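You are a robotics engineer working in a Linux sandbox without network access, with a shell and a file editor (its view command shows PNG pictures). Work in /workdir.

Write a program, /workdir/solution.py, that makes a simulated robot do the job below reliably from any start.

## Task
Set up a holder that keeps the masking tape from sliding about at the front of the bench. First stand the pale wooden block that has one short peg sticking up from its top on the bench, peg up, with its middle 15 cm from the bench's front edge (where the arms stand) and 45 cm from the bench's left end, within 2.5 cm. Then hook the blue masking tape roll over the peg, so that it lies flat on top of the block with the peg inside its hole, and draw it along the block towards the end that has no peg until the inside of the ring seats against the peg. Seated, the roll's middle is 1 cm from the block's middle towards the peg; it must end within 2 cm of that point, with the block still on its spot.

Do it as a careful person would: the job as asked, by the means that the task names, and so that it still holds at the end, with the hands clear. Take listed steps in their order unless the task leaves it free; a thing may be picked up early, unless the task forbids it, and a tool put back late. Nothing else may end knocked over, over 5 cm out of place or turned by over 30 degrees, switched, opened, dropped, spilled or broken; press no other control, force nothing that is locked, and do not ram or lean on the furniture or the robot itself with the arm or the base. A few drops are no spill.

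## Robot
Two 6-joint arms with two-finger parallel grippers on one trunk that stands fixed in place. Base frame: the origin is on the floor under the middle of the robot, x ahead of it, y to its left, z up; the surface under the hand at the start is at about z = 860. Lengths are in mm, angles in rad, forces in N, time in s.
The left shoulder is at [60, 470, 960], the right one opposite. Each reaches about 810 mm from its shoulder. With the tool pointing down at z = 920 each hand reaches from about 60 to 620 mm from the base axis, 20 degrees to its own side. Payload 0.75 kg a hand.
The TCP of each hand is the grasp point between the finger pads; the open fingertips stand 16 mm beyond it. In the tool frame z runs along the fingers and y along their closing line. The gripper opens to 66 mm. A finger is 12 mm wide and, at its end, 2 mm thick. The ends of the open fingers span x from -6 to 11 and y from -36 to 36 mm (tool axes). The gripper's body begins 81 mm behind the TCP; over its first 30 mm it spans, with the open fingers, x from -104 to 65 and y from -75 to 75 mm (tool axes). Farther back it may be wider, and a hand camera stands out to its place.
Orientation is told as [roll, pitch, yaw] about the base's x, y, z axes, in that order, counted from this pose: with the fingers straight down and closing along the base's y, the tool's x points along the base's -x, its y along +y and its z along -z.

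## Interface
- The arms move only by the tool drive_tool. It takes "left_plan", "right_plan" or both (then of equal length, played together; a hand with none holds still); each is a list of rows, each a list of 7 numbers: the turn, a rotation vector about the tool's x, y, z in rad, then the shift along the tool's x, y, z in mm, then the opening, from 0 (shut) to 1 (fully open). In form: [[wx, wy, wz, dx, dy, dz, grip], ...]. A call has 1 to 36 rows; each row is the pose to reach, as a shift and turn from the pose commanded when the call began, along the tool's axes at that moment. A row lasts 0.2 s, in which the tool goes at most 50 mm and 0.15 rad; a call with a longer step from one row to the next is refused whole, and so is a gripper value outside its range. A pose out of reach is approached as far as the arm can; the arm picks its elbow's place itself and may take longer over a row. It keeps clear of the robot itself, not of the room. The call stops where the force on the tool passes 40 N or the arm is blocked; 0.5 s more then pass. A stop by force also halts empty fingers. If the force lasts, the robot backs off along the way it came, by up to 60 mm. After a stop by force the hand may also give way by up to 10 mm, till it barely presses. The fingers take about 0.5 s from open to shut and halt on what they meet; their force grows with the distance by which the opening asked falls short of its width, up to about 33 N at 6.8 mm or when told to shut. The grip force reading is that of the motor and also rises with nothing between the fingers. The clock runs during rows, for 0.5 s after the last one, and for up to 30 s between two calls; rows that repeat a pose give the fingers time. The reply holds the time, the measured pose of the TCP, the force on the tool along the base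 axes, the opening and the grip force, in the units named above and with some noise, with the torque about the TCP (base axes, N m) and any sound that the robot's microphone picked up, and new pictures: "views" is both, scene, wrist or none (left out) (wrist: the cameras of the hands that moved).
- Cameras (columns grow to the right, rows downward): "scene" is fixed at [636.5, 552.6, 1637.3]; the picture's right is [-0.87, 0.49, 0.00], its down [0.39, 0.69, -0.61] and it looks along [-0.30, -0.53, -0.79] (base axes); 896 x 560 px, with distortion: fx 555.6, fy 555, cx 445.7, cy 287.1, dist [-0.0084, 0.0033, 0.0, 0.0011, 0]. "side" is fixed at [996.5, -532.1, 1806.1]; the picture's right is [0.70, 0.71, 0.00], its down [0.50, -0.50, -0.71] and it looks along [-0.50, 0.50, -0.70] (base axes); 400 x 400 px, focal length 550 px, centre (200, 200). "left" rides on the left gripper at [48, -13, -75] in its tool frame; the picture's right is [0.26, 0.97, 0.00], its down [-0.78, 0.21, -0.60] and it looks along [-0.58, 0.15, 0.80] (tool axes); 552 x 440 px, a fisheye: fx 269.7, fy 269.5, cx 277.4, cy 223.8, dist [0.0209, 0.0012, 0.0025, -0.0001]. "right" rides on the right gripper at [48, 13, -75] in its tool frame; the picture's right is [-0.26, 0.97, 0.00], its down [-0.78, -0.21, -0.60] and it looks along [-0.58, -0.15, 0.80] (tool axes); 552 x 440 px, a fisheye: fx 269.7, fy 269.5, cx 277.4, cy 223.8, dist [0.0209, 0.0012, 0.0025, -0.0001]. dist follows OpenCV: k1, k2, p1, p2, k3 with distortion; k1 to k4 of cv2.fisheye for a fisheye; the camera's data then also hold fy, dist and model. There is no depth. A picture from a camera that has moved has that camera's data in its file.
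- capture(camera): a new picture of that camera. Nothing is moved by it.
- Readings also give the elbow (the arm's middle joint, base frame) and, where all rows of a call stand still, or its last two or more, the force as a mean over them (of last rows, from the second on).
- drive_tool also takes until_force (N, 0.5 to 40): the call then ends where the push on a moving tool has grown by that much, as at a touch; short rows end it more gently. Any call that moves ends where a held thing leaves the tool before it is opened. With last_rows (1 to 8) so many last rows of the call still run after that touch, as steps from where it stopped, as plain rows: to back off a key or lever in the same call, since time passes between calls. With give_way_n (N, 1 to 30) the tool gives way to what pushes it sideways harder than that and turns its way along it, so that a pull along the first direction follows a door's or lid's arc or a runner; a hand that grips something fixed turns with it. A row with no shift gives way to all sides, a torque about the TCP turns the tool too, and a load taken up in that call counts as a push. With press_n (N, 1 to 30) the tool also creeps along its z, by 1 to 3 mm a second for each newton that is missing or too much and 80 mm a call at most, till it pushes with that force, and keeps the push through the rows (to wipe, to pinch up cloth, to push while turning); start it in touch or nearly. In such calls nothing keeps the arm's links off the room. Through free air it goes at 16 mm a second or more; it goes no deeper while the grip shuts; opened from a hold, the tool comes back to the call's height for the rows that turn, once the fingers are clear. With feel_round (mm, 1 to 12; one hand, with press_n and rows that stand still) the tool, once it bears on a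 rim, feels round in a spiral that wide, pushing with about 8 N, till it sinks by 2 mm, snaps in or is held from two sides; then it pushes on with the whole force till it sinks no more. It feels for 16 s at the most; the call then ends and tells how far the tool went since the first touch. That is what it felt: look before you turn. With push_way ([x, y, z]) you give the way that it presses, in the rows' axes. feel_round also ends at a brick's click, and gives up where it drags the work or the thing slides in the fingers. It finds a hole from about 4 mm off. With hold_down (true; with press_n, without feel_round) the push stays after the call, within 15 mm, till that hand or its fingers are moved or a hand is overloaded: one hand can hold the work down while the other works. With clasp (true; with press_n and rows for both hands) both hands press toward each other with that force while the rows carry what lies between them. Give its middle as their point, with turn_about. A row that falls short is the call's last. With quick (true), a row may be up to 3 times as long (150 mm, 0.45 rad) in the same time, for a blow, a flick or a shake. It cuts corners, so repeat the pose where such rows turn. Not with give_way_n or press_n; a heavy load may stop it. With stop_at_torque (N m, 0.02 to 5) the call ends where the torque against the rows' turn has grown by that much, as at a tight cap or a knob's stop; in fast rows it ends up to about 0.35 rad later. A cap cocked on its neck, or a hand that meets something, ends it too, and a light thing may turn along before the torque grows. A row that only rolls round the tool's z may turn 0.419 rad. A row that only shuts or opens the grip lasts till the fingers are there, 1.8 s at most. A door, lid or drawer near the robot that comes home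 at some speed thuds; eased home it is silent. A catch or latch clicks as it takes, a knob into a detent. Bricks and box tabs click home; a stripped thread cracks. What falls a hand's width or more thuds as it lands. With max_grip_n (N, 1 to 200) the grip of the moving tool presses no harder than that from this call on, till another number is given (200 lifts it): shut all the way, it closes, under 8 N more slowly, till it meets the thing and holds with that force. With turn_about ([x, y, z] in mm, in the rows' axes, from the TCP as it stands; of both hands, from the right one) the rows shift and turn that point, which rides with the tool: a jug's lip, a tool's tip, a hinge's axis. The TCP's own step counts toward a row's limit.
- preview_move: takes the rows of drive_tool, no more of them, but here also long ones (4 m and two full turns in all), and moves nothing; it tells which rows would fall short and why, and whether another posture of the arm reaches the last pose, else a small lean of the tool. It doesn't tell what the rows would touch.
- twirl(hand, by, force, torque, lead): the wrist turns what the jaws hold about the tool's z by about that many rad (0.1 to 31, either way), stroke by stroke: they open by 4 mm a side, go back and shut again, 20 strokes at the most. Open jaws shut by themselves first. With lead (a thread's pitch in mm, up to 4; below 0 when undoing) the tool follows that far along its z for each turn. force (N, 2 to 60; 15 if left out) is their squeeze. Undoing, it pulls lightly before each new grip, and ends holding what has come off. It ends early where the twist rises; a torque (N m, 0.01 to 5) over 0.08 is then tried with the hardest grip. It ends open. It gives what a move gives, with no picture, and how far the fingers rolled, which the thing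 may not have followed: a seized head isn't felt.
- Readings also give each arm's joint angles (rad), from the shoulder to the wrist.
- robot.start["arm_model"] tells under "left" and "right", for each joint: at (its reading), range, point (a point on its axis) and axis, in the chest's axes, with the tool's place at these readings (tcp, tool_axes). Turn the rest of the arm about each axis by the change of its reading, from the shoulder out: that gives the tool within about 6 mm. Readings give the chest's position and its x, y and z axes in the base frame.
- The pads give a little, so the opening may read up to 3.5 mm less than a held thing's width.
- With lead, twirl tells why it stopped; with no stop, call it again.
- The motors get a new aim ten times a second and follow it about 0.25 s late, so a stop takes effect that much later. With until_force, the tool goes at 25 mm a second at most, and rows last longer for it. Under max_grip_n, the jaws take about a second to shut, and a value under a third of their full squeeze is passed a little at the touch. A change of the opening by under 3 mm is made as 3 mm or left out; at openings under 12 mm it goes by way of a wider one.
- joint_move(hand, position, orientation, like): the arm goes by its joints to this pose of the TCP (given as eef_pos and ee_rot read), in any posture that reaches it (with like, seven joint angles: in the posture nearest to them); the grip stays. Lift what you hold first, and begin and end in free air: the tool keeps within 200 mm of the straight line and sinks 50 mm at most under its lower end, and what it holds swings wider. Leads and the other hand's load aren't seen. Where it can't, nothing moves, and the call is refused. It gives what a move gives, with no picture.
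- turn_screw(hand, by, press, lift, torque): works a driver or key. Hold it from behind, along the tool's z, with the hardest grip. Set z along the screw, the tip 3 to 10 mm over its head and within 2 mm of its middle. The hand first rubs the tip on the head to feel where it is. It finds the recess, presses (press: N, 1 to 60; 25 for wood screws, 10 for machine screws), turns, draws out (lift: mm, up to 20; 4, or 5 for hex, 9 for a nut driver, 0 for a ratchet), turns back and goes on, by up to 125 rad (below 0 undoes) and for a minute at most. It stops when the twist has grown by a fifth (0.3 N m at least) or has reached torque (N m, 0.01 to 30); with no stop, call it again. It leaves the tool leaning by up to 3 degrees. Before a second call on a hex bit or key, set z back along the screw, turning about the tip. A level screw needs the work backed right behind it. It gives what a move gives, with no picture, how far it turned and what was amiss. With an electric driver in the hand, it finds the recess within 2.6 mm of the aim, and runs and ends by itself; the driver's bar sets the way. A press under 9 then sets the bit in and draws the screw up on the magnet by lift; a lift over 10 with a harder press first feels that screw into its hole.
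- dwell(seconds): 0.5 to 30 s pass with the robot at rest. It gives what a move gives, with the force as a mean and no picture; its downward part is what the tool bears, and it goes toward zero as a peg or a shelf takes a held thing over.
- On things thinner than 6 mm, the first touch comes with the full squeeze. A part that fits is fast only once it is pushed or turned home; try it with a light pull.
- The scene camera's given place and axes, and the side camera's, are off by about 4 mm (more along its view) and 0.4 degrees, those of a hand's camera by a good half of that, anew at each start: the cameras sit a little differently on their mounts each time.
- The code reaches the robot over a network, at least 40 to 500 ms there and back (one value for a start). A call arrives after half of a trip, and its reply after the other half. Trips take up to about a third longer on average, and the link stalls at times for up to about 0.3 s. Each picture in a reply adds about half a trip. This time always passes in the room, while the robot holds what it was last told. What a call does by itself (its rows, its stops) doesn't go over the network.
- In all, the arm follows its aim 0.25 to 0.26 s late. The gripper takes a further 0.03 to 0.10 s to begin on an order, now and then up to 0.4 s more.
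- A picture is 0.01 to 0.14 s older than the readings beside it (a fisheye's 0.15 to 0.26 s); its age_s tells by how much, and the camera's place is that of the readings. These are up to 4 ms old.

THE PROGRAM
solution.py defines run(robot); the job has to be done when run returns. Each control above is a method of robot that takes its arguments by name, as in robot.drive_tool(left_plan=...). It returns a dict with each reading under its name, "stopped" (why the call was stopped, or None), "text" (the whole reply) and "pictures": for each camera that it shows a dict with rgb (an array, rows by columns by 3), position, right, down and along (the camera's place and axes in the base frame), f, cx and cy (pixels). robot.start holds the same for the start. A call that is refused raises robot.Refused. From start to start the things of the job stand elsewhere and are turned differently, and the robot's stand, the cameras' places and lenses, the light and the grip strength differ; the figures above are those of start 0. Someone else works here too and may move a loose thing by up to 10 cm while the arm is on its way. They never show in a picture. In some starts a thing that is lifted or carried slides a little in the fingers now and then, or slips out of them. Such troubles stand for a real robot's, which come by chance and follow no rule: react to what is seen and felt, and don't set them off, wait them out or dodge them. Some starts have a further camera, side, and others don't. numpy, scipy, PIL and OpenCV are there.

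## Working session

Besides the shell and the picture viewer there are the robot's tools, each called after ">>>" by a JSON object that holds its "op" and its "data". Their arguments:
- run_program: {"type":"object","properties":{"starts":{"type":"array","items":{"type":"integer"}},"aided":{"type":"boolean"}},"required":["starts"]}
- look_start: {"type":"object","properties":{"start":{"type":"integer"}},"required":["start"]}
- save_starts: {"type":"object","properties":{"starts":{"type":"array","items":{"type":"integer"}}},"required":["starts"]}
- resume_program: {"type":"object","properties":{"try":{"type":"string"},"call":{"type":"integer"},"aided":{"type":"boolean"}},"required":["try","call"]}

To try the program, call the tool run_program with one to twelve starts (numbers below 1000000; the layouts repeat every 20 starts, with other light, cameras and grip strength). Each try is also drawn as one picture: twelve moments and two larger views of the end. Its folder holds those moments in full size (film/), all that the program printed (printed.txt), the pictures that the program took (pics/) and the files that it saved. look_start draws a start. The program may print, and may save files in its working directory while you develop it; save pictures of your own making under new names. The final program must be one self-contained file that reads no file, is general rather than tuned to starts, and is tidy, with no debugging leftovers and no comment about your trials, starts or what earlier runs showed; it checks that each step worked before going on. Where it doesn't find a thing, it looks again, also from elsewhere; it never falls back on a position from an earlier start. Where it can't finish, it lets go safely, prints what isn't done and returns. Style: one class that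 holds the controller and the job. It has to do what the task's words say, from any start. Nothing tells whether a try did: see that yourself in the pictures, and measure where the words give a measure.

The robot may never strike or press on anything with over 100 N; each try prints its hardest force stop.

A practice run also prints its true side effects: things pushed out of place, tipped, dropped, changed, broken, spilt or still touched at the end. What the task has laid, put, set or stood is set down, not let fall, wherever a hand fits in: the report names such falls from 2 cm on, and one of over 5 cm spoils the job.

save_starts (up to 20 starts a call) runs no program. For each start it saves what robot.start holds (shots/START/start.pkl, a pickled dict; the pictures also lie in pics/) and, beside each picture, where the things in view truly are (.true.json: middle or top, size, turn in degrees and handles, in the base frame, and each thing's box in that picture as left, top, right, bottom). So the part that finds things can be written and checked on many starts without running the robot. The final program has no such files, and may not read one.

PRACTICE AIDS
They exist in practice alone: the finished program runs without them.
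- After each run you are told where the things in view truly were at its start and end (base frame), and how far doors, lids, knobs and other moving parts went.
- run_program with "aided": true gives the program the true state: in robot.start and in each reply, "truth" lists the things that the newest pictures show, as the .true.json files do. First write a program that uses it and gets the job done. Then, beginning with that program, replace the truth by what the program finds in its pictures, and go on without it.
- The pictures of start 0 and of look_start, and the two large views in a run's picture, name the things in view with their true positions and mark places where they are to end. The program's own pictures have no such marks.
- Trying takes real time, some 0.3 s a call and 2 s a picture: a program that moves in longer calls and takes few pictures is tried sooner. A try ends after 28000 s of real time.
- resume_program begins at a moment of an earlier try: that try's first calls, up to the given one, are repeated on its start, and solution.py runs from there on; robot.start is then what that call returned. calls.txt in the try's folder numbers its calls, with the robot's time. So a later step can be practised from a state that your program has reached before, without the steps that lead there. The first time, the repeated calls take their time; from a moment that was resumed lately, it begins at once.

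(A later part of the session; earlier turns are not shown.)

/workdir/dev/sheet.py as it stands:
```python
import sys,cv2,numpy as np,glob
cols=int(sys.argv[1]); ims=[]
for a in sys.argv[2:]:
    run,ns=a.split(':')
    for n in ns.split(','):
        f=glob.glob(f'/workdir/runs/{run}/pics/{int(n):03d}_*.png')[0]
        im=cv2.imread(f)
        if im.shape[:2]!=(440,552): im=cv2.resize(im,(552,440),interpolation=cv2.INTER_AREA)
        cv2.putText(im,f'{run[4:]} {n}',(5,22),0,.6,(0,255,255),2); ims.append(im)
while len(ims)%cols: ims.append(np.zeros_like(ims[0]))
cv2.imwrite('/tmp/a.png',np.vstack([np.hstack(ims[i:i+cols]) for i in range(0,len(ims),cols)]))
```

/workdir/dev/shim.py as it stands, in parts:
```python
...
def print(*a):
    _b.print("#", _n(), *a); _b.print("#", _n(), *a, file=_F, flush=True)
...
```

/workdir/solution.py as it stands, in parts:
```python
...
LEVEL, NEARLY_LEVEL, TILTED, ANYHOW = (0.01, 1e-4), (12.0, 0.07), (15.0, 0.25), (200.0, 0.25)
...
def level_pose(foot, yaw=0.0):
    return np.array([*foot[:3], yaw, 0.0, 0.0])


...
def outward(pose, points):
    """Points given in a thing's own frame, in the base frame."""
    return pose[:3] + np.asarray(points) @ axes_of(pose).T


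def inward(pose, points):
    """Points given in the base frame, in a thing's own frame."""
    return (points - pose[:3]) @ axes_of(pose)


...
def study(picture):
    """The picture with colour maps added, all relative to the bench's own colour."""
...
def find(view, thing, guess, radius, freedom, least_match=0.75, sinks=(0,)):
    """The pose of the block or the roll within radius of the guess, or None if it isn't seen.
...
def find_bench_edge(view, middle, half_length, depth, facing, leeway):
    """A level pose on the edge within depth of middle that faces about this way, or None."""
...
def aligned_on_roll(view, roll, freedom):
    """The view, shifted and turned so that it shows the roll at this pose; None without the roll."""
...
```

>>> {"op": "run_program", "data": {"starts": [7310,7311,7312,7313,7314,7315,7316,7317,7318,7319]}}

```text
start 7310: the program ran to its end; ended at 188 s after 132 calls; force stops 0; side effects: none; picture: runs/020_start7310/film.png
truly, at the start (base frame, mm): dowelled rail middle [427.0, -195.0, 880.0], turned -90.0 degrees; front of the bench top [400.0, -500.0, 860.0], turned -90.0 degrees; masking tape middle [384.0, 290.0, 872.0], turned 52.0 degrees; dowel peg middle [427.0, -235.0, 900.0], slid to 0.0 (shut 0.0, open 18.0); pine lid panel middle [546.0, -175.0, 868.0], turned -90.0 degrees; walnut panel middle [541.0, -365.0, 868.0], turned -90.0 degrees; bench dog middle [600.0, 25.0, 886.0], turned -90.0 degrees; sanding block middle [516.0, -515.0, 875.0], turned -19.0 degrees
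truly, at the end (base frame, mm): dowelled rail middle [422.0, 48.0, 880.0], turned -90.0 degrees; front of the bench top [400.0, -500.0, 860.0], turned -90.0 degrees; masking tape middle [425.0, 41.0, 912.0], turned -4.0 degrees; sanding block middle [516.0, -515.0, 875.0], turned -19.0 degrees; walnut panel middle [541.0, -365.0, 868.0], turned -90.0 degrees; oil dish middle [501.0, -620.0, 875.0], turned -82.0 degrees; pine lid panel middle [546.0, -175.0, 868.0], turned -90.0 degrees; oil brush middle [619.0, -560.0, 868.0], turned 85.0 degrees
truly, parts that move: dowel peg slides from 0 (shut) to 18 (open) mm: 0 at the start, 0 to 0 on the way, 0 at the end; top drawer unit drawer slides from 0 (shut) to 445 (open) mm: 0 at the start, 0 to 0 on the way, 0 at the end; second drawer unit drawer slides from 0 (shut) to 445 (open) mm: 0 at the start, 0 to 0 on the way, 0 at the end
Done: the block is on its spot and the roll is seated against the peg.

start 7311: the program ran to its end; ended at 191 s after 169 calls; force stops 0; side effects: none; picture: runs/020_start7311/film.png
truly, at the start (base frame, mm): dowelled rail middle [442.0, -188.0, 880.0], turned -90.0 degrees; front of the bench top [350.0, -500.0, 860.0], turned -90.0 degrees; masking tape middle [325.0, 242.0, 872.0], turned 85.0 degrees; bench dog middle [550.0, 25.0, 886.0], turned -90.0 degrees; pegged walnut rail middle [602.0, -775.0, 871.0], turned 7.0 degrees; oil dish middle [560.0, -560.0, 875.0], turned -82.0 degrees; pegged pine rail middle [642.0, -690.0, 871.0], turned -6.0 degrees; wax tin lid middle [570.0, -990.0, 883.0], turned -80.0 degrees; dowel peg middle [442.0, -228.0, 900.0], slid to 0.0 (shut 0.0, open 18.0); sanding block middle [575.0, -455.0, 875.0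], turned -19.0 degrees; pine lid panel middle [605.0, -115.0, 868.0], turned -90.0 degrees
truly, at the end (base frame, mm): dowelled rail middle [368.0, 54.0, 880.0], turned -90.0 degrees; front of the bench top [350.0, -500.0, 860.0], turned -90.0 degrees; masking tape middle [367.0, 47.0, 912.0], turned 36.0 degrees; sanding block middle [575.0, -455.0, 875.0], turned -19.0 degrees; oil dish middle [560.0, -560.0, 875.0], turned -82.0 degrees; walnut panel middle [600.0, -305.0, 868.0], turned -90.0 degrees; dowel peg middle [368.0, 14.0, 900.0], slid to 0.0 (shut 0.0, open 18.0)
truly, parts that move: dowel peg slides from 0 (shut) to 18 (open) mm: 0 at the start, 0 to 0 on the way, 0 at the end; top drawer unit drawer slides from 0 (shut) to 445 (open) mm: 0 at the start, 0 to 0 on the way, 0 at the end; second drawer unit drawer slides from 0 (shut) to 445 (open) mm: 0 at the start, 0 to 0 on the way, 0 at the end
Looking again, as the block slipped out of the fingers.
Looking again, as the roll has been moved.
Done: the block is on its spot and the roll is seated against the peg.

start 7312: the program ran to its end; ended at 216 s after 191 calls; force stops 0; side effects: none; picture: runs/020_start7312/film.png
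truly, at the start (base frame, mm): dowelled rail middle [352.0, -144.0, 880.0], turned -90.0 degrees; front of the bench top [450.0, -500.0, 860.0], turned -90.0 degrees; masking tape middle [436.0, 283.0, 872.0], turned 168.0 degrees; dowel peg middle [352.0, -184.0, 900.0], slid to 0.0 (shut 0.0, open 18.0); pine lid panel middle [593.0, -175.0, 868.0], turned -90.0 degrees; bench dog middle [650.0, 25.0, 886.0], turned -90.0 degrees
truly, at the end (base frame, mm): dowelled rail middle [472.0, 52.0, 880.0], turned -89.0 degrees; front of the bench top [450.0, -500.0, 860.0], turned -90.0 degrees; masking tape middle [472.0, 45.0, 912.0], turned 122.0 degrees; sanding block middle [563.0, -515.0, 875.0], turned -19.0 degrees; walnut panel middle [588.0, -365.0, 868.0], turned -90.0 degrees; oil dish middle [548.0, -620.0, 875.0], turned -82.0 degrees
truly, parts that move: dowel peg slides from 0 (shut) to 18 (open) mm: 0 at the start, 0 to 0 on the way, 0 at the end; top drawer unit drawer slides from 0 (shut) to 445 (open) mm: 0 at the start, 0 to 0 on the way, 0 at the end; second drawer unit drawer slides from 0 (shut) to 445 (open) mm: 0 at the start, 0 to 0 on the way, 0 at the end
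Looking again, as the block has been moved.
Done: the block is on its spot and the roll is seated against the peg.

start 7313: the program ran to its end; ended at 189 s after 159 calls; force stops 0; side effects: none; picture: runs/020_start7313/film.png
truly, at the start (base frame, mm): dowelled rail middle [413.0, 17.0, 880.0], turned -90.0 degrees; front of the bench top [450.0, -500.0, 860.0], turned -90.0 degrees; masking tape middle [511.0, 329.0, 872.0], turned -174.0 degrees; dowel peg middle [413.0, -23.0, 900.0], slid to 0.0 (shut 0.0, open 18.0); bench dog middle [650.0, 25.0, 886.0], turned -90.0 degrees
truly, at the end (base frame, mm): dowelled rail middle [472.0, 51.0, 880.0], turned -89.0 degrees; front of the bench top [450.0, -500.0, 860.0], turned -90.0 degrees; masking tape middle [469.0, 43.0, 912.0], turned 135.0 degrees
truly, parts that move: dowel peg slides from 0 (shut) to 18 (open) mm: 0 at the start, 0 to 0 on the way, 0 at the end; top drawer unit drawer slides from 0 (shut) to 445 (open) mm: 0 at the start, 0 to 0 on the way, 0 at the end
Looking again, as the fingers missed the roll.
Done: the block is on its spot and the roll is seated against the peg.

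start 7314: the program ran to its end; ended at 162 s after 137 calls; force stops 0; side effects: none; picture: runs/020_start7314/film.png
truly, at the start (base frame, mm): dowelled rail middle [368.0, -156.0, 880.0], turned -90.0 degrees; front of the bench top [400.0, -500.0, 860.0], turned -90.0 degrees; masking tape middle [436.0, 287.0, 872.0], turned 22.0 degrees; dowel peg middle [368.0, -196.0, 900.0], slid to 0.0 (shut 0.0, open 18.0); pine lid panel middle [543.0, -175.0, 868.0], turned -90.0 degrees; bench dog middle [600.0, 25.0, 886.0], turned -90.0 degrees; walnut panel middle [538.0, -365.0, 868.0], turned -90.0 degrees
truly, at the end (base frame, mm): dowelled rail middle [421.0, 51.0, 880.0], turned -91.0 degrees; front of the bench top [400.0, -500.0, 860.0], turned -90.0 degrees; masking tape middle [417.0, 43.0, 912.0], turned -40.0 degrees; sanding block middle [513.0, -515.0, 875.0], turned -19.0 degrees; walnut panel middle [538.0, -365.0, 868.0], turned -90.0 degrees; oil dish middle [498.0, -620.0, 875.0], turned -82.0 degrees; pine lid panel middle [543.0, -175.0, 868.0], turned -90.0 degrees; oil brush middle [616.0, -560.0, 868.0], turned 85.0 degrees
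truly, parts that move: dowel peg slides from 0 (shut) to 18 (open) mm: 0 at the start, 0 to 0 on the way, 0 at the end; top drawer unit drawer slides from 0 (shut) to 445 (open) mm: 0 at the start, 0 to 0 on the way, 0 at the end; second drawer unit drawer slides from 0 (shut) to 445 (open) mm: 0 at the start, 0 to 0 on the way, 0 at the end
Done: the block is on its spot and the roll is seated against the peg.

start 7315: the program ran to its end; ended at 189 s after 177 calls; force stops 0; side effects: none; picture: runs/020_start7315/film.png
truly, at the start (base frame, mm): dowelled rail middle [305.0, -252.0, 880.0], turned -90.0 degrees; front of the bench top [400.0, -500.0, 860.0], turned -90.0 degrees; masking tape middle [432.0, 208.0, 872.0], turned -98.0 degrees; dowel peg middle [305.0, -292.0, 900.0], slid to 0.0 (shut 0.0, open 18.0); pine lid panel middle [552.0, -175.0, 868.0], turned -90.0 degrees; walnut panel middle [547.0, -365.0, 868.0], turned -90.0 degrees; bench dog middle [600.0, 25.0, 886.0], turned -90.0 degrees; sanding block middle [522.0, -515.0, 875.0], turned -19.0 degrees; top drawer unit drawer middle [508.0, -270.0, 650.0], slid to 0.0 (shut 0.0, open 445.0)
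truly, at the end (base frame, mm): dowelled rail middle [424.0, 48.0, 880.0], turned -89.0 degrees; front of the bench top [400.0, -500.0, 860.0], turned -90.0 degrees; masking tape middle [427.0, 41.0, 912.0], turned -151.0 degrees; sanding block middle [522.0, -515.0, 875.0], turned -19.0 degrees; walnut panel middle [547.0, -365.0, 868.0], turned -90.0 degrees; oil dish middle [507.0, -620.0, 875.0], turned -82.0 degrees; pine lid panel middle [552.0, -175.0, 868.0], turned -90.0 degrees; oil brush middle [625.0, -560.0, 868.0], turned 85.0 degrees
truly, parts that move: dowel peg slides from 0 (shut) to 18 (open) mm: 0 at the start, 0 to 0 on the way, 0 at the end; top drawer unit drawer slides from 0 (shut) to 445 (open) mm: 0 at the start, 0 to 0 on the way, 0 at the end; second drawer unit drawer slides from 0 (shut) to 445 (open) mm: 0 at the start, 0 to 0 on the way, 0 at the end
Done: the block is on its spot and the roll is seated against the peg.

start 7316: the program ran to its end; ended at 229 s after 180 calls; force stops 0; side effects: none; picture: runs/020_start7316/film.png
truly, at the start (base frame, mm): dowelled rail middle [394.0, -132.0, 880.0], turned -90.0 degrees; front of the bench top [450.0, -500.0, 860.0], turned -90.0 degrees; masking tape middle [469.0, 259.0, 872.0], turned 172.0 degrees; dowel peg middle [394.0, -172.0, 900.0], slid to 0.0 (shut 0.0, open 18.0); pine lid panel middle [610.0, -175.0, 868.0], turned -90.0 degrees; bench dog middle [650.0, 25.0, 886.0], turned -90.0 degrees
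truly, at the end (base frame, mm): dowelled rail middle [470.0, 55.0, 880.0], turned -89.0 degrees; front of the bench top [450.0, -500.0, 860.0], turned -90.0 degrees; masking tape middle [463.0, 46.0, 912.0], turned 114.0 degrees; sanding block middle [580.0, -515.0, 875.0], turned -19.0 degrees; walnut panel middle [605.0, -365.0, 868.0], turned -90.0 degrees; oil dish middle [565.0, -620.0, 875.0], turned -82.0 degrees
truly, parts that move: dowel peg slides from 0 (shut) to 18 (open) mm: 0 at the start, 0 to 0 on the way, 0 at the end; top drawer unit drawer slides from 0 (shut) to 445 (open) mm: 0 at the start, 0 to 0 on the way, 0 at the end; second drawer unit drawer slides from 0 (shut) to 445 (open) mm: 0 at the start, 0 to 0 on the way, 0 at the end
Done: the block is on its spot and the roll is seated against the peg.

start 7317: the program ran to its end; ended at 236 s after 207 calls; force stops 0; side effects: none; picture: runs/020_start7317/film.png
truly, at the start (base frame, mm): dowelled rail middle [460.0, -125.0, 880.0], turned -90.0 degrees; front of the bench top [450.0, -500.0, 860.0], turned -90.0 degrees; masking tape middle [512.0, 277.0, 872.0], turned 126.0 degrees; dowel peg middle [460.0, -165.0, 900.0], slid to 0.0 (shut 0.0, open 18.0); pine lid panel middle [591.0, -175.0, 868.0], turned -90.0 degrees; bench dog middle [650.0, 25.0, 886.0], turned -90.0 degrees; walnut panel middle [586.0, -365.0, 868.0], turned -90.0 degrees
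truly, at the end (base frame, mm): dowelled rail middle [475.0, 53.0, 880.0], turned -88.0 degrees; front of the bench top [450.0, -500.0, 860.0], turned -90.0 degrees; masking tape middle [473.0, 45.0, 912.0], turned 76.0 degrees; sanding block middle [561.0, -515.0, 875.0], turned -19.0 degrees; walnut panel middle [586.0, -365.0, 868.0], turned -90.0 degrees; oil dish middle [546.0, -620.0, 875.0], turned -82.0 degrees
truly, parts that move: dowel peg slides from 0 (shut) to 18 (open) mm: 0 at the start, 0 to 0 on the way, 0 at the end; top drawer unit drawer slides from 0 (shut) to 445 (open) mm: 0 at the start, 0 to 0 on the way, 0 at the end; second drawer unit drawer slides from 0 (shut) to 445 (open) mm: 0 at the start, 0 to 0 on the way, 0 at the end
Looking again, as the left hand does not see the block.
Done: the block is on its spot and the roll is seated against the peg.

start 7318: the program ran to its end; ended at 142 s after 132 calls; force stops 0; side effects: none; picture: runs/020_start7318/film.png
truly, at the start (base frame, mm): dowelled rail middle [391.0, -58.0, 880.0], turned -90.0 degrees; front of the bench top [400.0, -500.0, 860.0], turned -90.0 degrees; masking tape middle [406.0, 239.0, 872.0], turned -6.0 degrees; dowel peg middle [391.0, -98.0, 900.0], slid to 0.0 (shut 0.0, open 18.0); pine lid panel middle [655.0, -103.0, 868.0], turned -90.0 degrees; walnut panel middle [655.0, -302.0, 868.0], turned -90.0 degrees
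truly, at the end (base frame, mm): dowelled rail middle [419.0, 49.0, 880.0], turned -90.0 degrees; front of the bench top [400.0, -500.0, 860.0], turned -90.0 degrees; masking tape middle [419.0, 42.0, 912.0], turned -57.0 degrees; sanding block middle [625.0, -443.0, 875.0], turned -19.0 degrees; oil dish middle [610.0, -558.0, 875.0], turned -82.0 degrees
truly, parts that move: dowel peg slides from 0 (shut) to 18 (open) mm: 0 at the start, 0 to 0 on the way, 0 at the end; top drawer unit drawer slides from 0 (shut) to 445 (open) mm: 0 at the start, 0 to 0 on the way, 0 at the end
Done: the block is on its spot and the roll is seated against the peg.

start 7319: the program ran to its end; ended at 185 s after 142 calls; force stops 0; side effects: none; picture: runs/020_start7319/film.png
truly, at the start (base frame, mm): dowelled rail middle [414.0, -151.0, 880.0], turned -90.0 degrees; front of the bench top [400.0, -550.0, 860.0], turned -90.0 degrees; masking tape middle [479.0, 165.0, 872.0], turned 5.0 degrees; dowel peg middle [414.0, -191.0, 900.0], slid to 0.0 (shut 0.0, open 18.0); bench dog middle [600.0, -25.0, 886.0], turned -90.0 degrees; pine lid panel middle [655.0, -157.0, 868.0], turned -90.0 degrees; walnut panel middle [650.0, -357.0, 868.0], turned -90.0 degrees; sanding block middle [625.0, -497.0, 875.0], turned -19.0 degrees; top drawer unit drawer middle [508.0, -320.0, 650.0], slid to 0.0 (shut 0.0, open 445.0)
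truly, at the end (base frame, mm): dowelled rail middle [421.0, 5.0, 880.0], turned -91.0 degrees; front of the bench top [400.0, -550.0, 860.0], turned -90.0 degrees; masking tape middle [417.0, -2.0, 912.0], turned -48.0 degrees; sanding block middle [625.0, -497.0, 875.0], turned -19.0 degrees; dowel peg middle [421.0, -35.0, 900.0], slid to 0.0 (shut 0.0, open 18.0); walnut panel middle [650.0, -357.0, 868.0], turned -90.0 degrees
truly, parts that move: dowel peg slides from 0 (shut) to 18 (open) mm: 0 at the start, 0 to 0 on the way, 0 at the end; top drawer unit drawer slides from 0 (shut) to 445 (open) mm: 0 at the start, 0 to 0 on the way, 0 at the end; second drawer unit drawer slides from 0 (shut) to 445 (open) mm: 0 at the start, 0 to 0 on the way, 0 at the end
Done: the block is on its spot and the roll is seated against the peg.
```

```bash
cd /workdir; for s in 7313 7317; do ls runs/020_start$s/pics/*.png | xargs -n1 basename | tr '\n' ' '; echo; done; cd dev; cat vision.py job.py > /tmp/prog.py; for i in 1 21 41; do python t14.py $i $((i+1)); done
```

```text
000_left.png 000_right.png 000_scene.png 000_side.png 003_scene.png 004_scene.png 005_side.png 006_scene.png 007_scene.png 011_left.png 014_left.png 024_left.png 029_left.png 033_left.png 047_left.png 055_scene.png 056_scene.png 060_left.png 064_left.png 079_scene.png 080_scene.png 084_left.png 093_left.png 104_left.png 108_left.png 113_left.png 115_left.png 119_left.png 131_left.png 138_scene.png 142_left.png 146_left.png 153_left.png 157_left.png 160_left.png 163_left.png 167_left.png 170_left.png 181_left.png 183_scene.png 
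000_left.png 000_right.png 000_scene.png 000_side.png 003_scene.png 004_scene.png 005_side.png 006_scene.png 007_scene.png 012_right.png 017_right.png 025_right.png 029_right.png 036_right.png 047_right.png 054_scene.png 055_scene.png 060_left.png 063_left.png 071_scene.png 072_scene.png 076_left.png 087_left.png 098_left.png 104_left.png 108_left.png 121_left.png 127_scene.png 128_scene.png 133_left.png 137_left.png 146_left.png 150_left.png 155_left.png 157_left.png 163_left.png 184_left.png 190_scene.png 194_left.png 197_left.png 205_left.png 208_left.png 212_left.png 215_left.png 218_left.png 221_left.png 224_left.png 233_left.png 235_scene.png 
1 scene [-0.4  2.4] side noend
21 scene noend side [ 0.9 -1.2]
41 scene [0.4 0. ] side noend
```

View /workdir/runs/020_start7313/film.png

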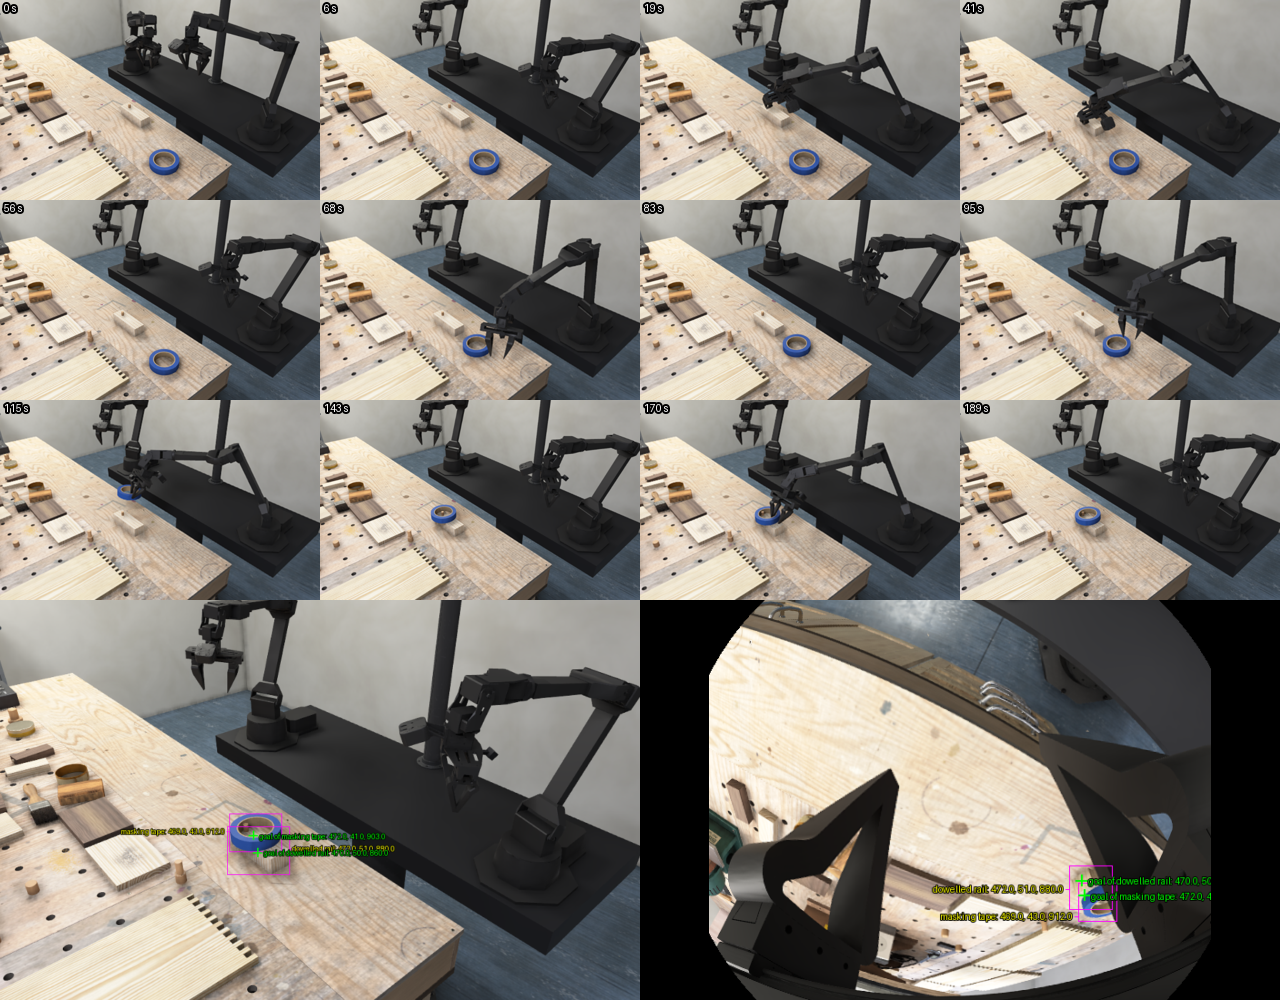

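```bash
cd /workdir; python dev/sheet.py 3 020_start7317:60,63,76; cd dev; cat > t20.py <<'E'
import sys,json,glob,cv2,numpy as np
sys.path.insert(0,'/workdir'); sys.dont_write_bytecode=True
from solution import *
np.set_printoptions(suppress=True,precision=1,linewidth=200)
def load(f):
    j=json.load(open(f[:-4]+'.json')); j={k:(np.array(v) if isinstance(v,list) else v) for k,v in j.items()}
    j['rgb']=cv2.imread(f)[...,::-1].copy(); return study(j)
for run,n,true in (('019_start7301',133,(417,62)),('015_start161',67,(418,63)),('016_start177',None,(470,38))):
    P=f'/workdir/runs/{run}/pics/'
    v=load(P+'003_scene.png'); roll=find(v,'roll',level_pose([420,50,860]),450,LEVEL)
    front=None; out=[]
    for f in ('004_scene.png','005_side.png'):
        w=aligned_on_roll(load(P+f),roll,LEVEL)
        if front is None: front=find_bench_edge(w,(300,50),300,200,np.pi,0.16)
        end=find_bench_edge(w,(front[0]+200,500),190,300,front[3]-np.pi/2,0.0)
        if end is not None:
            out.append((f,outward(front,[-150,inward(front,roll[:3])[1]+450+inward(end,roll[:3])[0],0])[:2]))
    sc=sorted(glob.glob(P+'*_scene.png'))
    b=find(load(sc[-3]),'block',level_pose([420,50,860]),450,LEVEL)
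    print(run,'roll',roll[:2],'spot',out,'block seen',b[:2],'true',true)
E
python t20.py
```

```text
019_start7301 roll [430.6 264.4] spot [('004_scene.png', array([415. ,  71.5]))] block seen [415.2  70.9] true (417, 62)
015_start161 roll [432.2 244.6] spot [('005_side.png', array([415.3,  48.9]))] block seen [415.5  59. ] true (418, 63)
016_start177 roll [514.6 271.2] spot [('004_scene.png', array([474.1,  40.5]))] block seen [472.5  30.4] true (470, 38)
```

View /tmp/a.png

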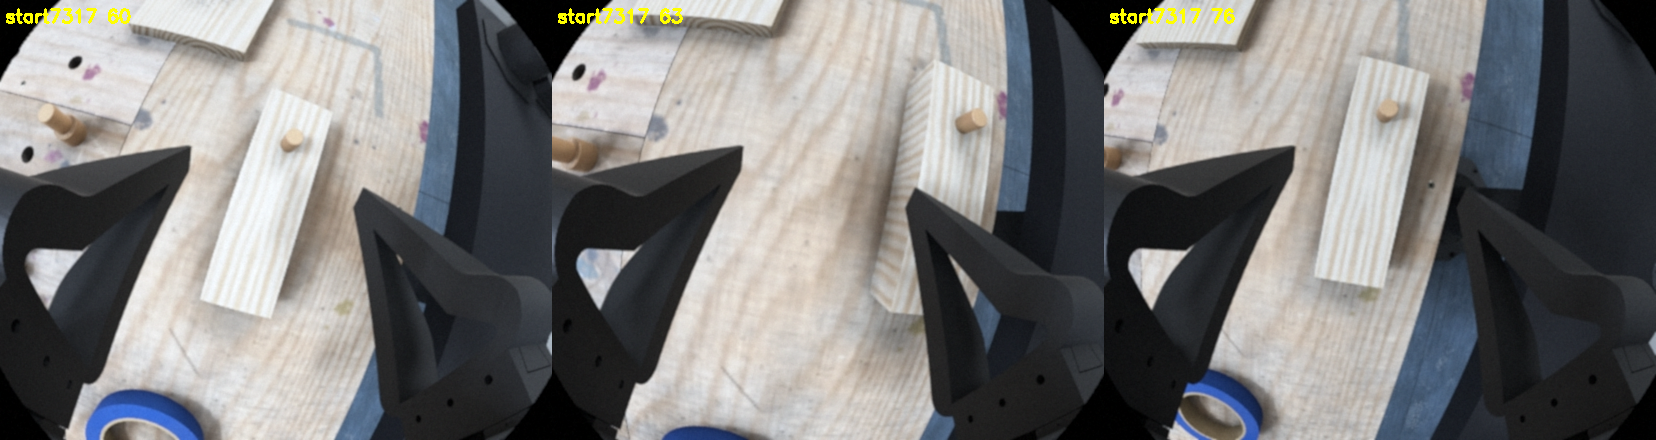

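>>> {"op": "run_program", "data": {"starts": [481206,90417,655120,238891,777005,314168,52736,860013,129981,402219,993342,68875]}}

```text
start 481206: the program ran to its end; ended at 257 s after 181 calls; force stops 0; side effects: none; picture: runs/021_start481206/film.png
truly, at the start (base frame, mm): dowelled rail middle [516.0, -23.0, 880.0], turned -90.0 degrees; front of the bench top [450.0, -450.0, 860.0], turned -90.0 degrees; masking tape middle [560.0, 279.0, 872.0], turned 96.0 degrees; dowel peg middle [516.0, -63.0, 900.0], slid to 0.0 (shut 0.0, open 18.0); bench dog middle [650.0, 75.0, 886.0], turned -90.0 degrees
truly, at the end (base frame, mm): dowelled rail middle [469.0, 101.0, 880.0], turned -91.0 degrees; front of the bench top [450.0, -450.0, 860.0], turned -90.0 degrees; masking tape middle [470.0, 93.0, 912.0], turned 44.0 degrees; dowel peg middle [469.0, 61.0, 900.0], slid to 0.0 (shut 0.0, open 18.0)
truly, parts that move: dowel peg slides from 0 (shut) to 18 (open) mm: 0 at the start, 0 to 0 on the way, 0 at the end; top drawer unit drawer slides from 0 (shut) to 445 (open) mm: 0 at the start, 0 to 0 on the way, 0 at the end; second drawer unit drawer slides from 0 (shut) to 445 (open) mm: 0 at the start, 0 to 0 on the way, 0 at the end
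Done: the block is on its spot and the roll is seated against the peg.

start 90417: the program ran to its end; ended at 148 s after 132 calls; force stops 0; side effects: none; picture: runs/021_start90417/film.png
truly, at the start (base frame, mm): dowelled rail middle [460.0, -125.0, 880.0], turned -90.0 degrees; front of the bench top [450.0, -500.0, 860.0], turned -90.0 degrees; masking tape middle [512.0, 277.0, 872.0], turned 125.0 degrees; oil dish middle [546.0, -620.0, 875.0], turned -82.0 degrees; pegged walnut rail middle [588.0, -835.0, 871.0], turned 7.0 degrees; pegged pine rail middle [628.0, -750.0, 871.0], turned -6.0 degrees; sanding block middle [561.0, -515.0, 875.0], turned -19.0 degrees; dowel peg middle [460.0, -165.0, 900.0], slid to 0.0 (shut 0.0, open 18.0); bench dog middle [650.0, 25.0, 886.0], turned -90.0 degrees; oil brush middle [664.0, -550.0, 868.0], turned 85.0 degrees
truly, at the end (base frame, mm): dowelled rail middle [470.0, 41.0, 880.0], turned -88.0 degrees; front of the bench top [450.0, -500.0, 860.0], turned -90.0 degrees; masking tape middle [465.0, 33.0, 912.0], turned 63.0 degrees; sanding block middle [561.0, -515.0, 875.0], turned -19.0 degrees; walnut panel middle [586.0, -365.0, 868.0], turned -90.0 degrees; oil dish middle [546.0, -620.0, 875.0], turned -82.0 degrees; pine lid panel middle [591.0, -175.0, 868.0], turned -90.0 degrees
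truly, parts that move: dowel peg slides from 0 (shut) to 18 (open) mm: 0 at the start, 0 to 0 on the way, 0 at the end; top drawer unit drawer slides from 0 (shut) to 445 (open) mm: 0 at the start, 0 to 0 on the way, 0 at the end; second drawer unit drawer slides from 0 (shut) to 445 (open) mm: 0 at the start, 0 to 0 on the way, 0 at the end
Done: the block is on its spot and the roll is seated against the peg.

start 655120: the program ran to its end; ended at 340 s after 212 calls; force stops 0; side effects: none; picture: runs/021_start655120/film.png
truly, at the start (base frame, mm): dowelled rail middle [456.0, -132.0, 880.0], turned -90.0 degrees; front of the bench top [450.0, -450.0, 860.0], turned -90.0 degrees; masking tape middle [570.0, 314.0, 872.0], turned -14.0 degrees; oil dish middle [701.0, -580.0, 875.0], turned -82.0 degrees; bench dog middle [650.0, 75.0, 886.0], turned -90.0 degrees; wax tin lid middle [670.0, -940.0, 883.0], turned -80.0 degrees; dowel peg middle [456.0, -172.0, 900.0], slid to 0.0 (shut 0.0, open 18.0); wax tin middle [670.0, -940.0, 872.0], turned -80.0 degrees; pegged walnut rail middle [743.0, -785.0, 871.0], turned 7.0 degrees
truly, at the end (base frame, mm): dowelled rail middle [469.0, 98.0, 880.0], turned -90.0 degrees; front of the bench top [450.0, -450.0, 860.0], turned -90.0 degrees; masking tape middle [471.0, 91.0, 912.0], turned -67.0 degrees; dowel peg middle [468.0, 58.0, 900.0], slid to 0.0 (shut 0.0, open 18.0)
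truly, parts that move: dowel peg slides from 0 (shut) to 18 (open) mm: 0 at the start, 0 to 0 on the way, 0 at the end; top drawer unit drawer slides from 0 (shut) to 445 (open) mm: 0 at the start, 0 to 0 on the way, 0 at the end; second drawer unit drawer slides from 0 (shut) to 445 (open) mm: 0 at the start, 0 to 0 on the way, 0 at the end
Looking again, as the right hand does not see the block.
Looking again, as the block has been moved.
Done: the block is on its spot and the roll is seated against the peg.

start 238891: the program ran to its end; ended at 185 s after 137 calls; force stops 0; side effects: none; picture: runs/021_start238891/film.png
truly, at the start (base frame, mm): dowelled rail middle [442.0, -188.0, 880.0], turned -90.0 degrees; front of the bench top [350.0, -500.0, 860.0], turned -90.0 degrees; masking tape middle [325.0, 242.0, 872.0], turned 85.0 degrees; dowel peg middle [442.0, -228.0, 900.0], slid to 0.0 (shut 0.0, open 18.0); bench dog middle [550.0, 25.0, 886.0], turned -90.0 degrees; pine lid panel middle [605.0, -115.0, 868.0], turned -90.0 degrees; walnut panel middle [600.0, -305.0, 868.0], turned -90.0 degrees
truly, at the end (base frame, mm): dowelled rail middle [369.0, 58.0, 880.0], turned -90.0 degrees; front of the bench top [350.0, -500.0, 860.0], turned -90.0 degrees; masking tape middle [371.0, 50.0, 912.0], turned 44.0 degrees; sanding block middle [575.0, -455.0, 875.0], turned -19.0 degrees; oil dish middle [560.0, -560.0, 875.0], turned -82.0 degrees; walnut panel middle [600.0, -305.0, 868.0], turned -90.0 degrees; dowel peg middle [369.0, 18.0, 900.0], slid to 0.0 (shut 0.0, open 18.0)
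truly, parts that move: dowel peg slides from 0 (shut) to 18 (open) mm: 0 at the start, 0 to 0 on the way, 0 at the end
Done: the block is on its spot and the roll is seated against the peg.

start 777005: the program ran to its end; ended at 268 s after 186 calls; force stops 0; side effects: none; picture: runs/021_start777005/film.png
truly, at the start (base frame, mm): dowelled rail middle [389.0, -258.0, 880.0], turned -90.0 degrees; front of the bench top [450.0, -550.0, 860.0], turned -90.0 degrees; masking tape middle [403.0, 226.0, 872.0], turned -117.0 degrees; dowel peg middle [389.0, -298.0, 900.0], slid to 0.0 (shut 0.0, open 18.0); bench dog middle [650.0, -25.0, 886.0], turned -90.0 degrees
truly, at the end (base frame, mm): dowelled rail middle [469.0, 15.0, 880.0], turned -91.0 degrees; front of the bench top [450.0, -550.0, 860.0], turned -90.0 degrees; masking tape middle [461.0, 6.0, 912.0], turned 175.0 degrees
truly, parts that move: dowel peg slides from 0 (shut) to 18 (open) mm: 0 at the start, 0 to 0 on the way, 0 at the end; top drawer unit drawer slides from 0 (shut) to 445 (open) mm: 0 at the start, 0 to 0 on the way, 0 at the end; second drawer unit drawer slides from 0 (shut) to 445 (open) mm: 0 at the start, 0 to 0 on the way, 0 at the end
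Looking again, as the block slipped out of the fingers.
Looking again, as the roll slipped out of the fingers.
Done: the block is on its spot and the roll is seated against the peg.

start 314168: the program ran to its end; ended at 144 s after 135 calls; force stops 0; side effects: none; picture: runs/021_start314168/film.png
truly, at the start (base frame, mm): dowelled rail middle [401.0, -224.0, 880.0], turned -90.0 degrees; front of the bench top [450.0, -550.0, 860.0], turned -90.0 degrees; masking tape middle [473.0, 152.0, 872.0], turned 85.0 degrees; dowel peg middle [401.0, -264.0, 900.0], slid to 0.0 (shut 0.0, open 18.0); bench dog middle [650.0, -25.0, 886.0], turned -90.0 degrees
truly, at the end (base frame, mm): dowelled rail middle [471.0, 1.0, 880.0], turned -90.0 degrees; front of the bench top [450.0, -550.0, 860.0], turned -90.0 degrees; masking tape middle [473.0, -7.0, 912.0], turned 45.0 degrees
truly, parts that move: dowel peg slides from 0 (shut) to 18 (open) mm: 0 at the start, 0 to 0 on the way, 0 at the end; top drawer unit drawer slides from 0 (shut) to 445 (open) mm: 0 at the start, 0 to 0 on the way, 0 at the end; second drawer unit drawer slides from 0 (shut) to 445 (open) mm: 0 at the start, 0 to 0 on the way, 0 at the end
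Done: the block is on its spot and the roll is seated against the peg.

start 52736: the program ran to its end; ended at 209 s after 164 calls; force stops 0; side effects: none; picture: runs/021_start52736/film.png
truly, at the start (base frame, mm): dowelled rail middle [394.0, -132.0, 880.0], turned -90.0 degrees; front of the bench top [450.0, -500.0, 860.0], turned -90.0 degrees; masking tape middle [469.0, 259.0, 872.0], turned 172.0 degrees; dowel peg middle [394.0, -172.0, 900.0], slid to 0.0 (shut 0.0, open 18.0); pine lid panel middle [610.0, -175.0, 868.0], turned -90.0 degrees; bench dog middle [650.0, 25.0, 886.0], turned -90.0 degrees
truly, at the end (base frame, mm): dowelled rail middle [472.0, 42.0, 880.0], turned -91.0 degrees; front of the bench top [450.0, -500.0, 860.0], turned -90.0 degrees; masking tape middle [468.0, 34.0, 912.0], turned 113.0 degrees; sanding block middle [580.0, -515.0, 875.0], turned -19.0 degrees; walnut panel middle [605.0, -365.0, 868.0], turned -90.0 degrees; oil dish middle [565.0, -620.0, 875.0], turned -82.0 degrees
truly, parts that move: dowel peg slides from 0 (shut) to 18 (open) mm: 0 at the start, 0 to 0 on the way, 0 at the end; top drawer unit drawer slides from 0 (shut) to 445 (open) mm: 0 at the start, 0 to 0 on the way, 0 at the end; second drawer unit drawer slides from 0 (shut) to 445 (open) mm: 0 at the start, 0 to 0 on the way, 0 at the end
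Looking again, as the block slipped out of the fingers.
Done: the block is on its spot and the roll is seated against the peg.

start 860013: the program ran to its end; ended at 183 s after 160 calls; force stops 0; side effects: none; picture: runs/021_start860013/film.png
truly, at the start (base frame, mm): dowelled rail middle [413.0, 17.0, 880.0], turned -90.0 degrees; front of the bench top [450.0, -500.0, 860.0], turned -90.0 degrees; masking tape middle [511.0, 329.0, 872.0], turned -174.0 degrees; dowel peg middle [413.0, -23.0, 900.0], slid to 0.0 (shut 0.0, open 18.0); bench dog middle [650.0, 25.0, 886.0], turned -90.0 degrees
truly, at the end (base frame, mm): dowelled rail middle [471.0, 54.0, 880.0], turned -89.0 degrees; front of the bench top [450.0, -500.0, 860.0], turned -90.0 degrees; masking tape middle [468.0, 46.0, 912.0], turned 136.0 degrees
truly, parts that move: dowel peg slides from 0 (shut) to 18 (open) mm: 0 at the start, 0 to 0 on the way, 0 at the end; top drawer unit drawer slides from 0 (shut) to 445 (open) mm: 0 at the start, 0 to 0 on the way, 0 at the end
Looking again, as something keeps the fingers from the block.
Done: the block is on its spot and the roll is seated against the peg.

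start 129981: the program ran to its end; ended at 215 s after 193 calls; force stops 0; side effects: none; picture: runs/021_start129981/film.png
truly, at the start (base frame, mm): dowelled rail middle [354.0, -218.0, 880.0], turned -90.0 degrees; front of the bench top [400.0, -500.0, 860.0], turned -90.0 degrees; masking tape middle [436.0, 247.0, 872.0], turned -89.0 degrees; dowel peg middle [354.0, -258.0, 900.0], slid to 0.0 (shut 0.0, open 18.0); pine lid panel middle [551.0, -175.0, 868.0], turned -90.0 degrees; walnut panel middle [546.0, -365.0, 868.0], turned -90.0 degrees; bench dog middle [600.0, 25.0, 886.0], turned -90.0 degrees; sanding block middle [521.0, -515.0, 875.0], turned -19.0 degrees
truly, at the end (base frame, mm): dowelled rail middle [420.0, 49.0, 880.0], turned -90.0 degrees; front of the bench top [400.0, -500.0, 860.0], turned -90.0 degrees; masking tape middle [420.0, 42.0, 912.0], turned -134.0 degrees; sanding block middle [521.0, -515.0, 875.0], turned -19.0 degrees; walnut panel middle [546.0, -365.0, 868.0], turned -90.0 degrees; oil dish middle [506.0, -620.0, 875.0], turned -82.0 degrees; pine lid panel middle [551.0, -175.0, 868.0], turned -90.0 degrees; oil brush middle [624.0, -560.0, 868.0], turned 85.0 degrees
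truly, parts that move: dowel peg slides from 0 (shut) to 18 (open) mm: 0 at the start, 0 to 0 on the way, 0 at the end
Looking again, as the right hand does not see the block.
Done: the block is on its spot and the roll is seated against the peg.

start 402219: the program ran to its end; ended at 165 s after 143 calls; force stops 0; side effects: none; picture: runs/021_start402219/film.png
truly, at the start (base frame, mm): dowelled rail middle [414.0, -151.0, 880.0], turned -90.0 degrees; front of the bench top [400.0, -550.0, 860.0], turned -90.0 degrees; masking tape middle [479.0, 165.0, 872.0], turned 5.0 degrees; dowel peg middle [414.0, -191.0, 900.0], slid to 0.0 (shut 0.0, open 18.0); bench dog middle [600.0, -25.0, 886.0], turned -90.0 degrees; pine lid panel middle [655.0, -157.0, 868.0], turned -90.0 degrees
truly, at the end (base frame, mm): dowelled rail middle [419.0, 2.0, 880.0], turned -90.0 degrees; front of the bench top [400.0, -550.0, 860.0], turned -90.0 degrees; masking tape middle [415.0, -6.0, 912.0], turned -51.0 degrees; sanding block middle [625.0, -497.0, 875.0], turned -19.0 degrees; dowel peg middle [418.0, -38.0, 900.0], slid to 0.0 (shut 0.0, open 18.0); walnut panel middle [650.0, -357.0, 868.0], turned -90.0 degrees
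truly, parts that move: dowel peg slides from 0 (shut) to 18 (open) mm: 0 at the start, 0 to 0 on the way, 0 at the end; top drawer unit drawer slides from 0 (shut) to 445 (open) mm: 0 at the start, 0 to 0 on the way, 0 at the end; second drawer unit drawer slides from 0 (shut) to 445 (open) mm: 0 at the start, 0 to 0 on the way, 0 at the end
Done: the block is on its spot and the roll is seated against the peg.

start 993342: the program ran to its end; ended at 157 s after 136 calls; force stops 0; side effects: none; picture: runs/021_start993342/film.png
truly, at the start (base frame, mm): dowelled rail middle [343.0, -187.0, 880.0], turned -90.0 degrees; front of the bench top [400.0, -550.0, 860.0], turned -90.0 degrees; masking tape middle [377.0, 217.0, 872.0], turned 1.0 degrees; dowel peg middle [343.0, -227.0, 900.0], slid to 0.0 (shut 0.0, open 18.0); pine lid panel middle [546.0, -225.0, 868.0], turned -90.0 degrees; walnut panel middle [541.0, -415.0, 868.0], turned -90.0 degrees; bench dog middle [600.0, -25.0, 886.0], turned -90.0 degrees; sanding block middle [516.0, -565.0, 875.0], turned -19.0 degrees; top drawer unit drawer middle [508.0, -320.0, 650.0], slid to 0.0 (shut 0.0, open 445.0)
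truly, at the end (base frame, mm): dowelled rail middle [422.0, 5.0, 880.0], turned -90.0 degrees; front of the bench top [400.0, -550.0, 860.0], turned -90.0 degrees; masking tape middle [420.0, -2.0, 912.0], turned -48.0 degrees; walnut panel middle [541.0, -415.0, 868.0], turned -90.0 degrees; sanding block middle [516.0, -565.0, 875.0], turned -19.0 degrees; pine lid panel middle [546.0, -225.0, 868.0], turned -90.0 degrees; oil dish middle [501.0, -670.0, 875.0], turned -82.0 degrees; dowel peg middle [422.0, -35.0, 900.0], slid to 0.0 (shut 0.0, open 18.0)
truly, parts that move: dowel peg slides from 0 (shut) to 18 (open) mm: 0 at the start, 0 to 0 on the way, 0 at the end; top drawer unit drawer slides from 0 (shut) to 445 (open) mm: 0 at the start, 0 to 0 on the way, 0 at the end; second drawer unit drawer slides from 0 (shut) to 445 (open) mm: 0 at the start, 0 to 0 on the way, 0 at the end
Done: the block is on its spot and the roll is seated against the peg.

start 68875: the program ran to its end; ended at 198 s after 184 calls; force stops 0; side effects: none; picture: runs/021_start68875/film.png
truly, at the start (base frame, mm): dowelled rail middle [305.0, -252.0, 880.0], turned -90.0 degrees; front of the bench top [400.0, -500.0, 860.0], turned -90.0 degrees; masking tape middle [432.0, 208.0, 872.0], turned -98.0 degrees; dowel peg middle [305.0, -292.0, 900.0], slid to 0.0 (shut 0.0, open 18.0); walnut panel middle [547.0, -365.0, 868.0], turned -90.0 degrees; pine lid panel middle [552.0, -175.0, 868.0], turned -90.0 degrees; sanding block middle [522.0, -515.0, 875.0], turned -19.0 degrees; bench dog middle [600.0, 25.0, 886.0], turned -90.0 degrees; oil brush middle [625.0, -560.0, 868.0], turned 85.0 degrees; oil dish middle [507.0, -620.0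, 875.0], turned -82.0 degrees; top drawer unit drawer middle [508.0, -270.0, 650.0], slid to 0.0 (shut 0.0, open 445.0); pine blank middle [747.0, -490.0, 868.0], turned 4.0 degrees
truly, at the end (base frame, mm): dowelled rail middle [423.0, 50.0, 880.0], turned -90.0 degrees; front of the bench top [400.0, -500.0, 860.0], turned -90.0 degrees; masking tape middle [419.0, 42.0, 912.0], turned -156.0 degrees; sanding block middle [522.0, -515.0, 875.0], turned -19.0 degrees; walnut panel middle [547.0, -365.0, 868.0], turned -90.0 degrees; oil dish middle [507.0, -620.0, 875.0], turned -82.0 degrees; pine lid panel middle [552.0, -175.0, 868.0], turned -90.0 degrees
truly, parts that move: dowel peg slides from 0 (shut) to 18 (open) mm: 0 at the start, 0 to 0 on the way, 0 at the end; top drawer unit drawer slides from 0 (shut) to 445 (open) mm: 0 at the start, 0 to 0 on the way, 0 at the end
Done: the block is on its spot and the roll is seated against the peg.
```

```bash
cd /workdir; for s in 860013 655120 129981; do ls runs/021_start$s/pics/*.png | xargs -n1 basename | head -30 | tr '\n' ' '; echo; done
```

```text
000_left.png 000_right.png 000_scene.png 000_side.png 003_scene.png 004_scene.png 005_side.png 006_scene.png 007_scene.png 011_left.png 021_left.png 031_scene.png 032_scene.png 036_left.png 040_left.png 050_left.png 054_left.png 059_left.png 073_left.png 081_scene.png 082_scene.png 086_left.png 090_left.png 100_left.png 104_left.png 109_left.png 111_left.png 116_left.png 129_left.png 136_scene.png 
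000_left.png 000_right.png 000_scene.png 000_side.png 003_scene.png 004_scene.png 005_side.png 006_scene.png 007_scene.png 011_right.png 015_scene.png 016_scene.png 021_right.png 025_right.png 035_right.png 040_right.png 045_right.png 058_right.png 066_scene.png 067_scene.png 071_left.png 075_left.png 082_scene.png 083_scene.png 087_left.png 090_left.png 106_scene.png 107_scene.png 111_left.png 114_left.png 
000_left.png 000_right.png 000_scene.png 000_side.png 003_scene.png 004_scene.png 005_side.png 006_scene.png 007_scene.png 012_right.png 015_right.png 022_scene.png 023_scene.png 028_right.png 031_right.png 041_right.png 045_right.png 050_right.png 066_right.png 074_scene.png 075_scene.png 079_left.png 082_left.png 092_left.png 098_left.png 103_left.png 116_left.png 122_scene.png 123_scene.png 127_left.png xargs: basename: terminated by signal 13
xargs: basename: terminated by signal 13
xargs: basename: terminated by signal 13
```

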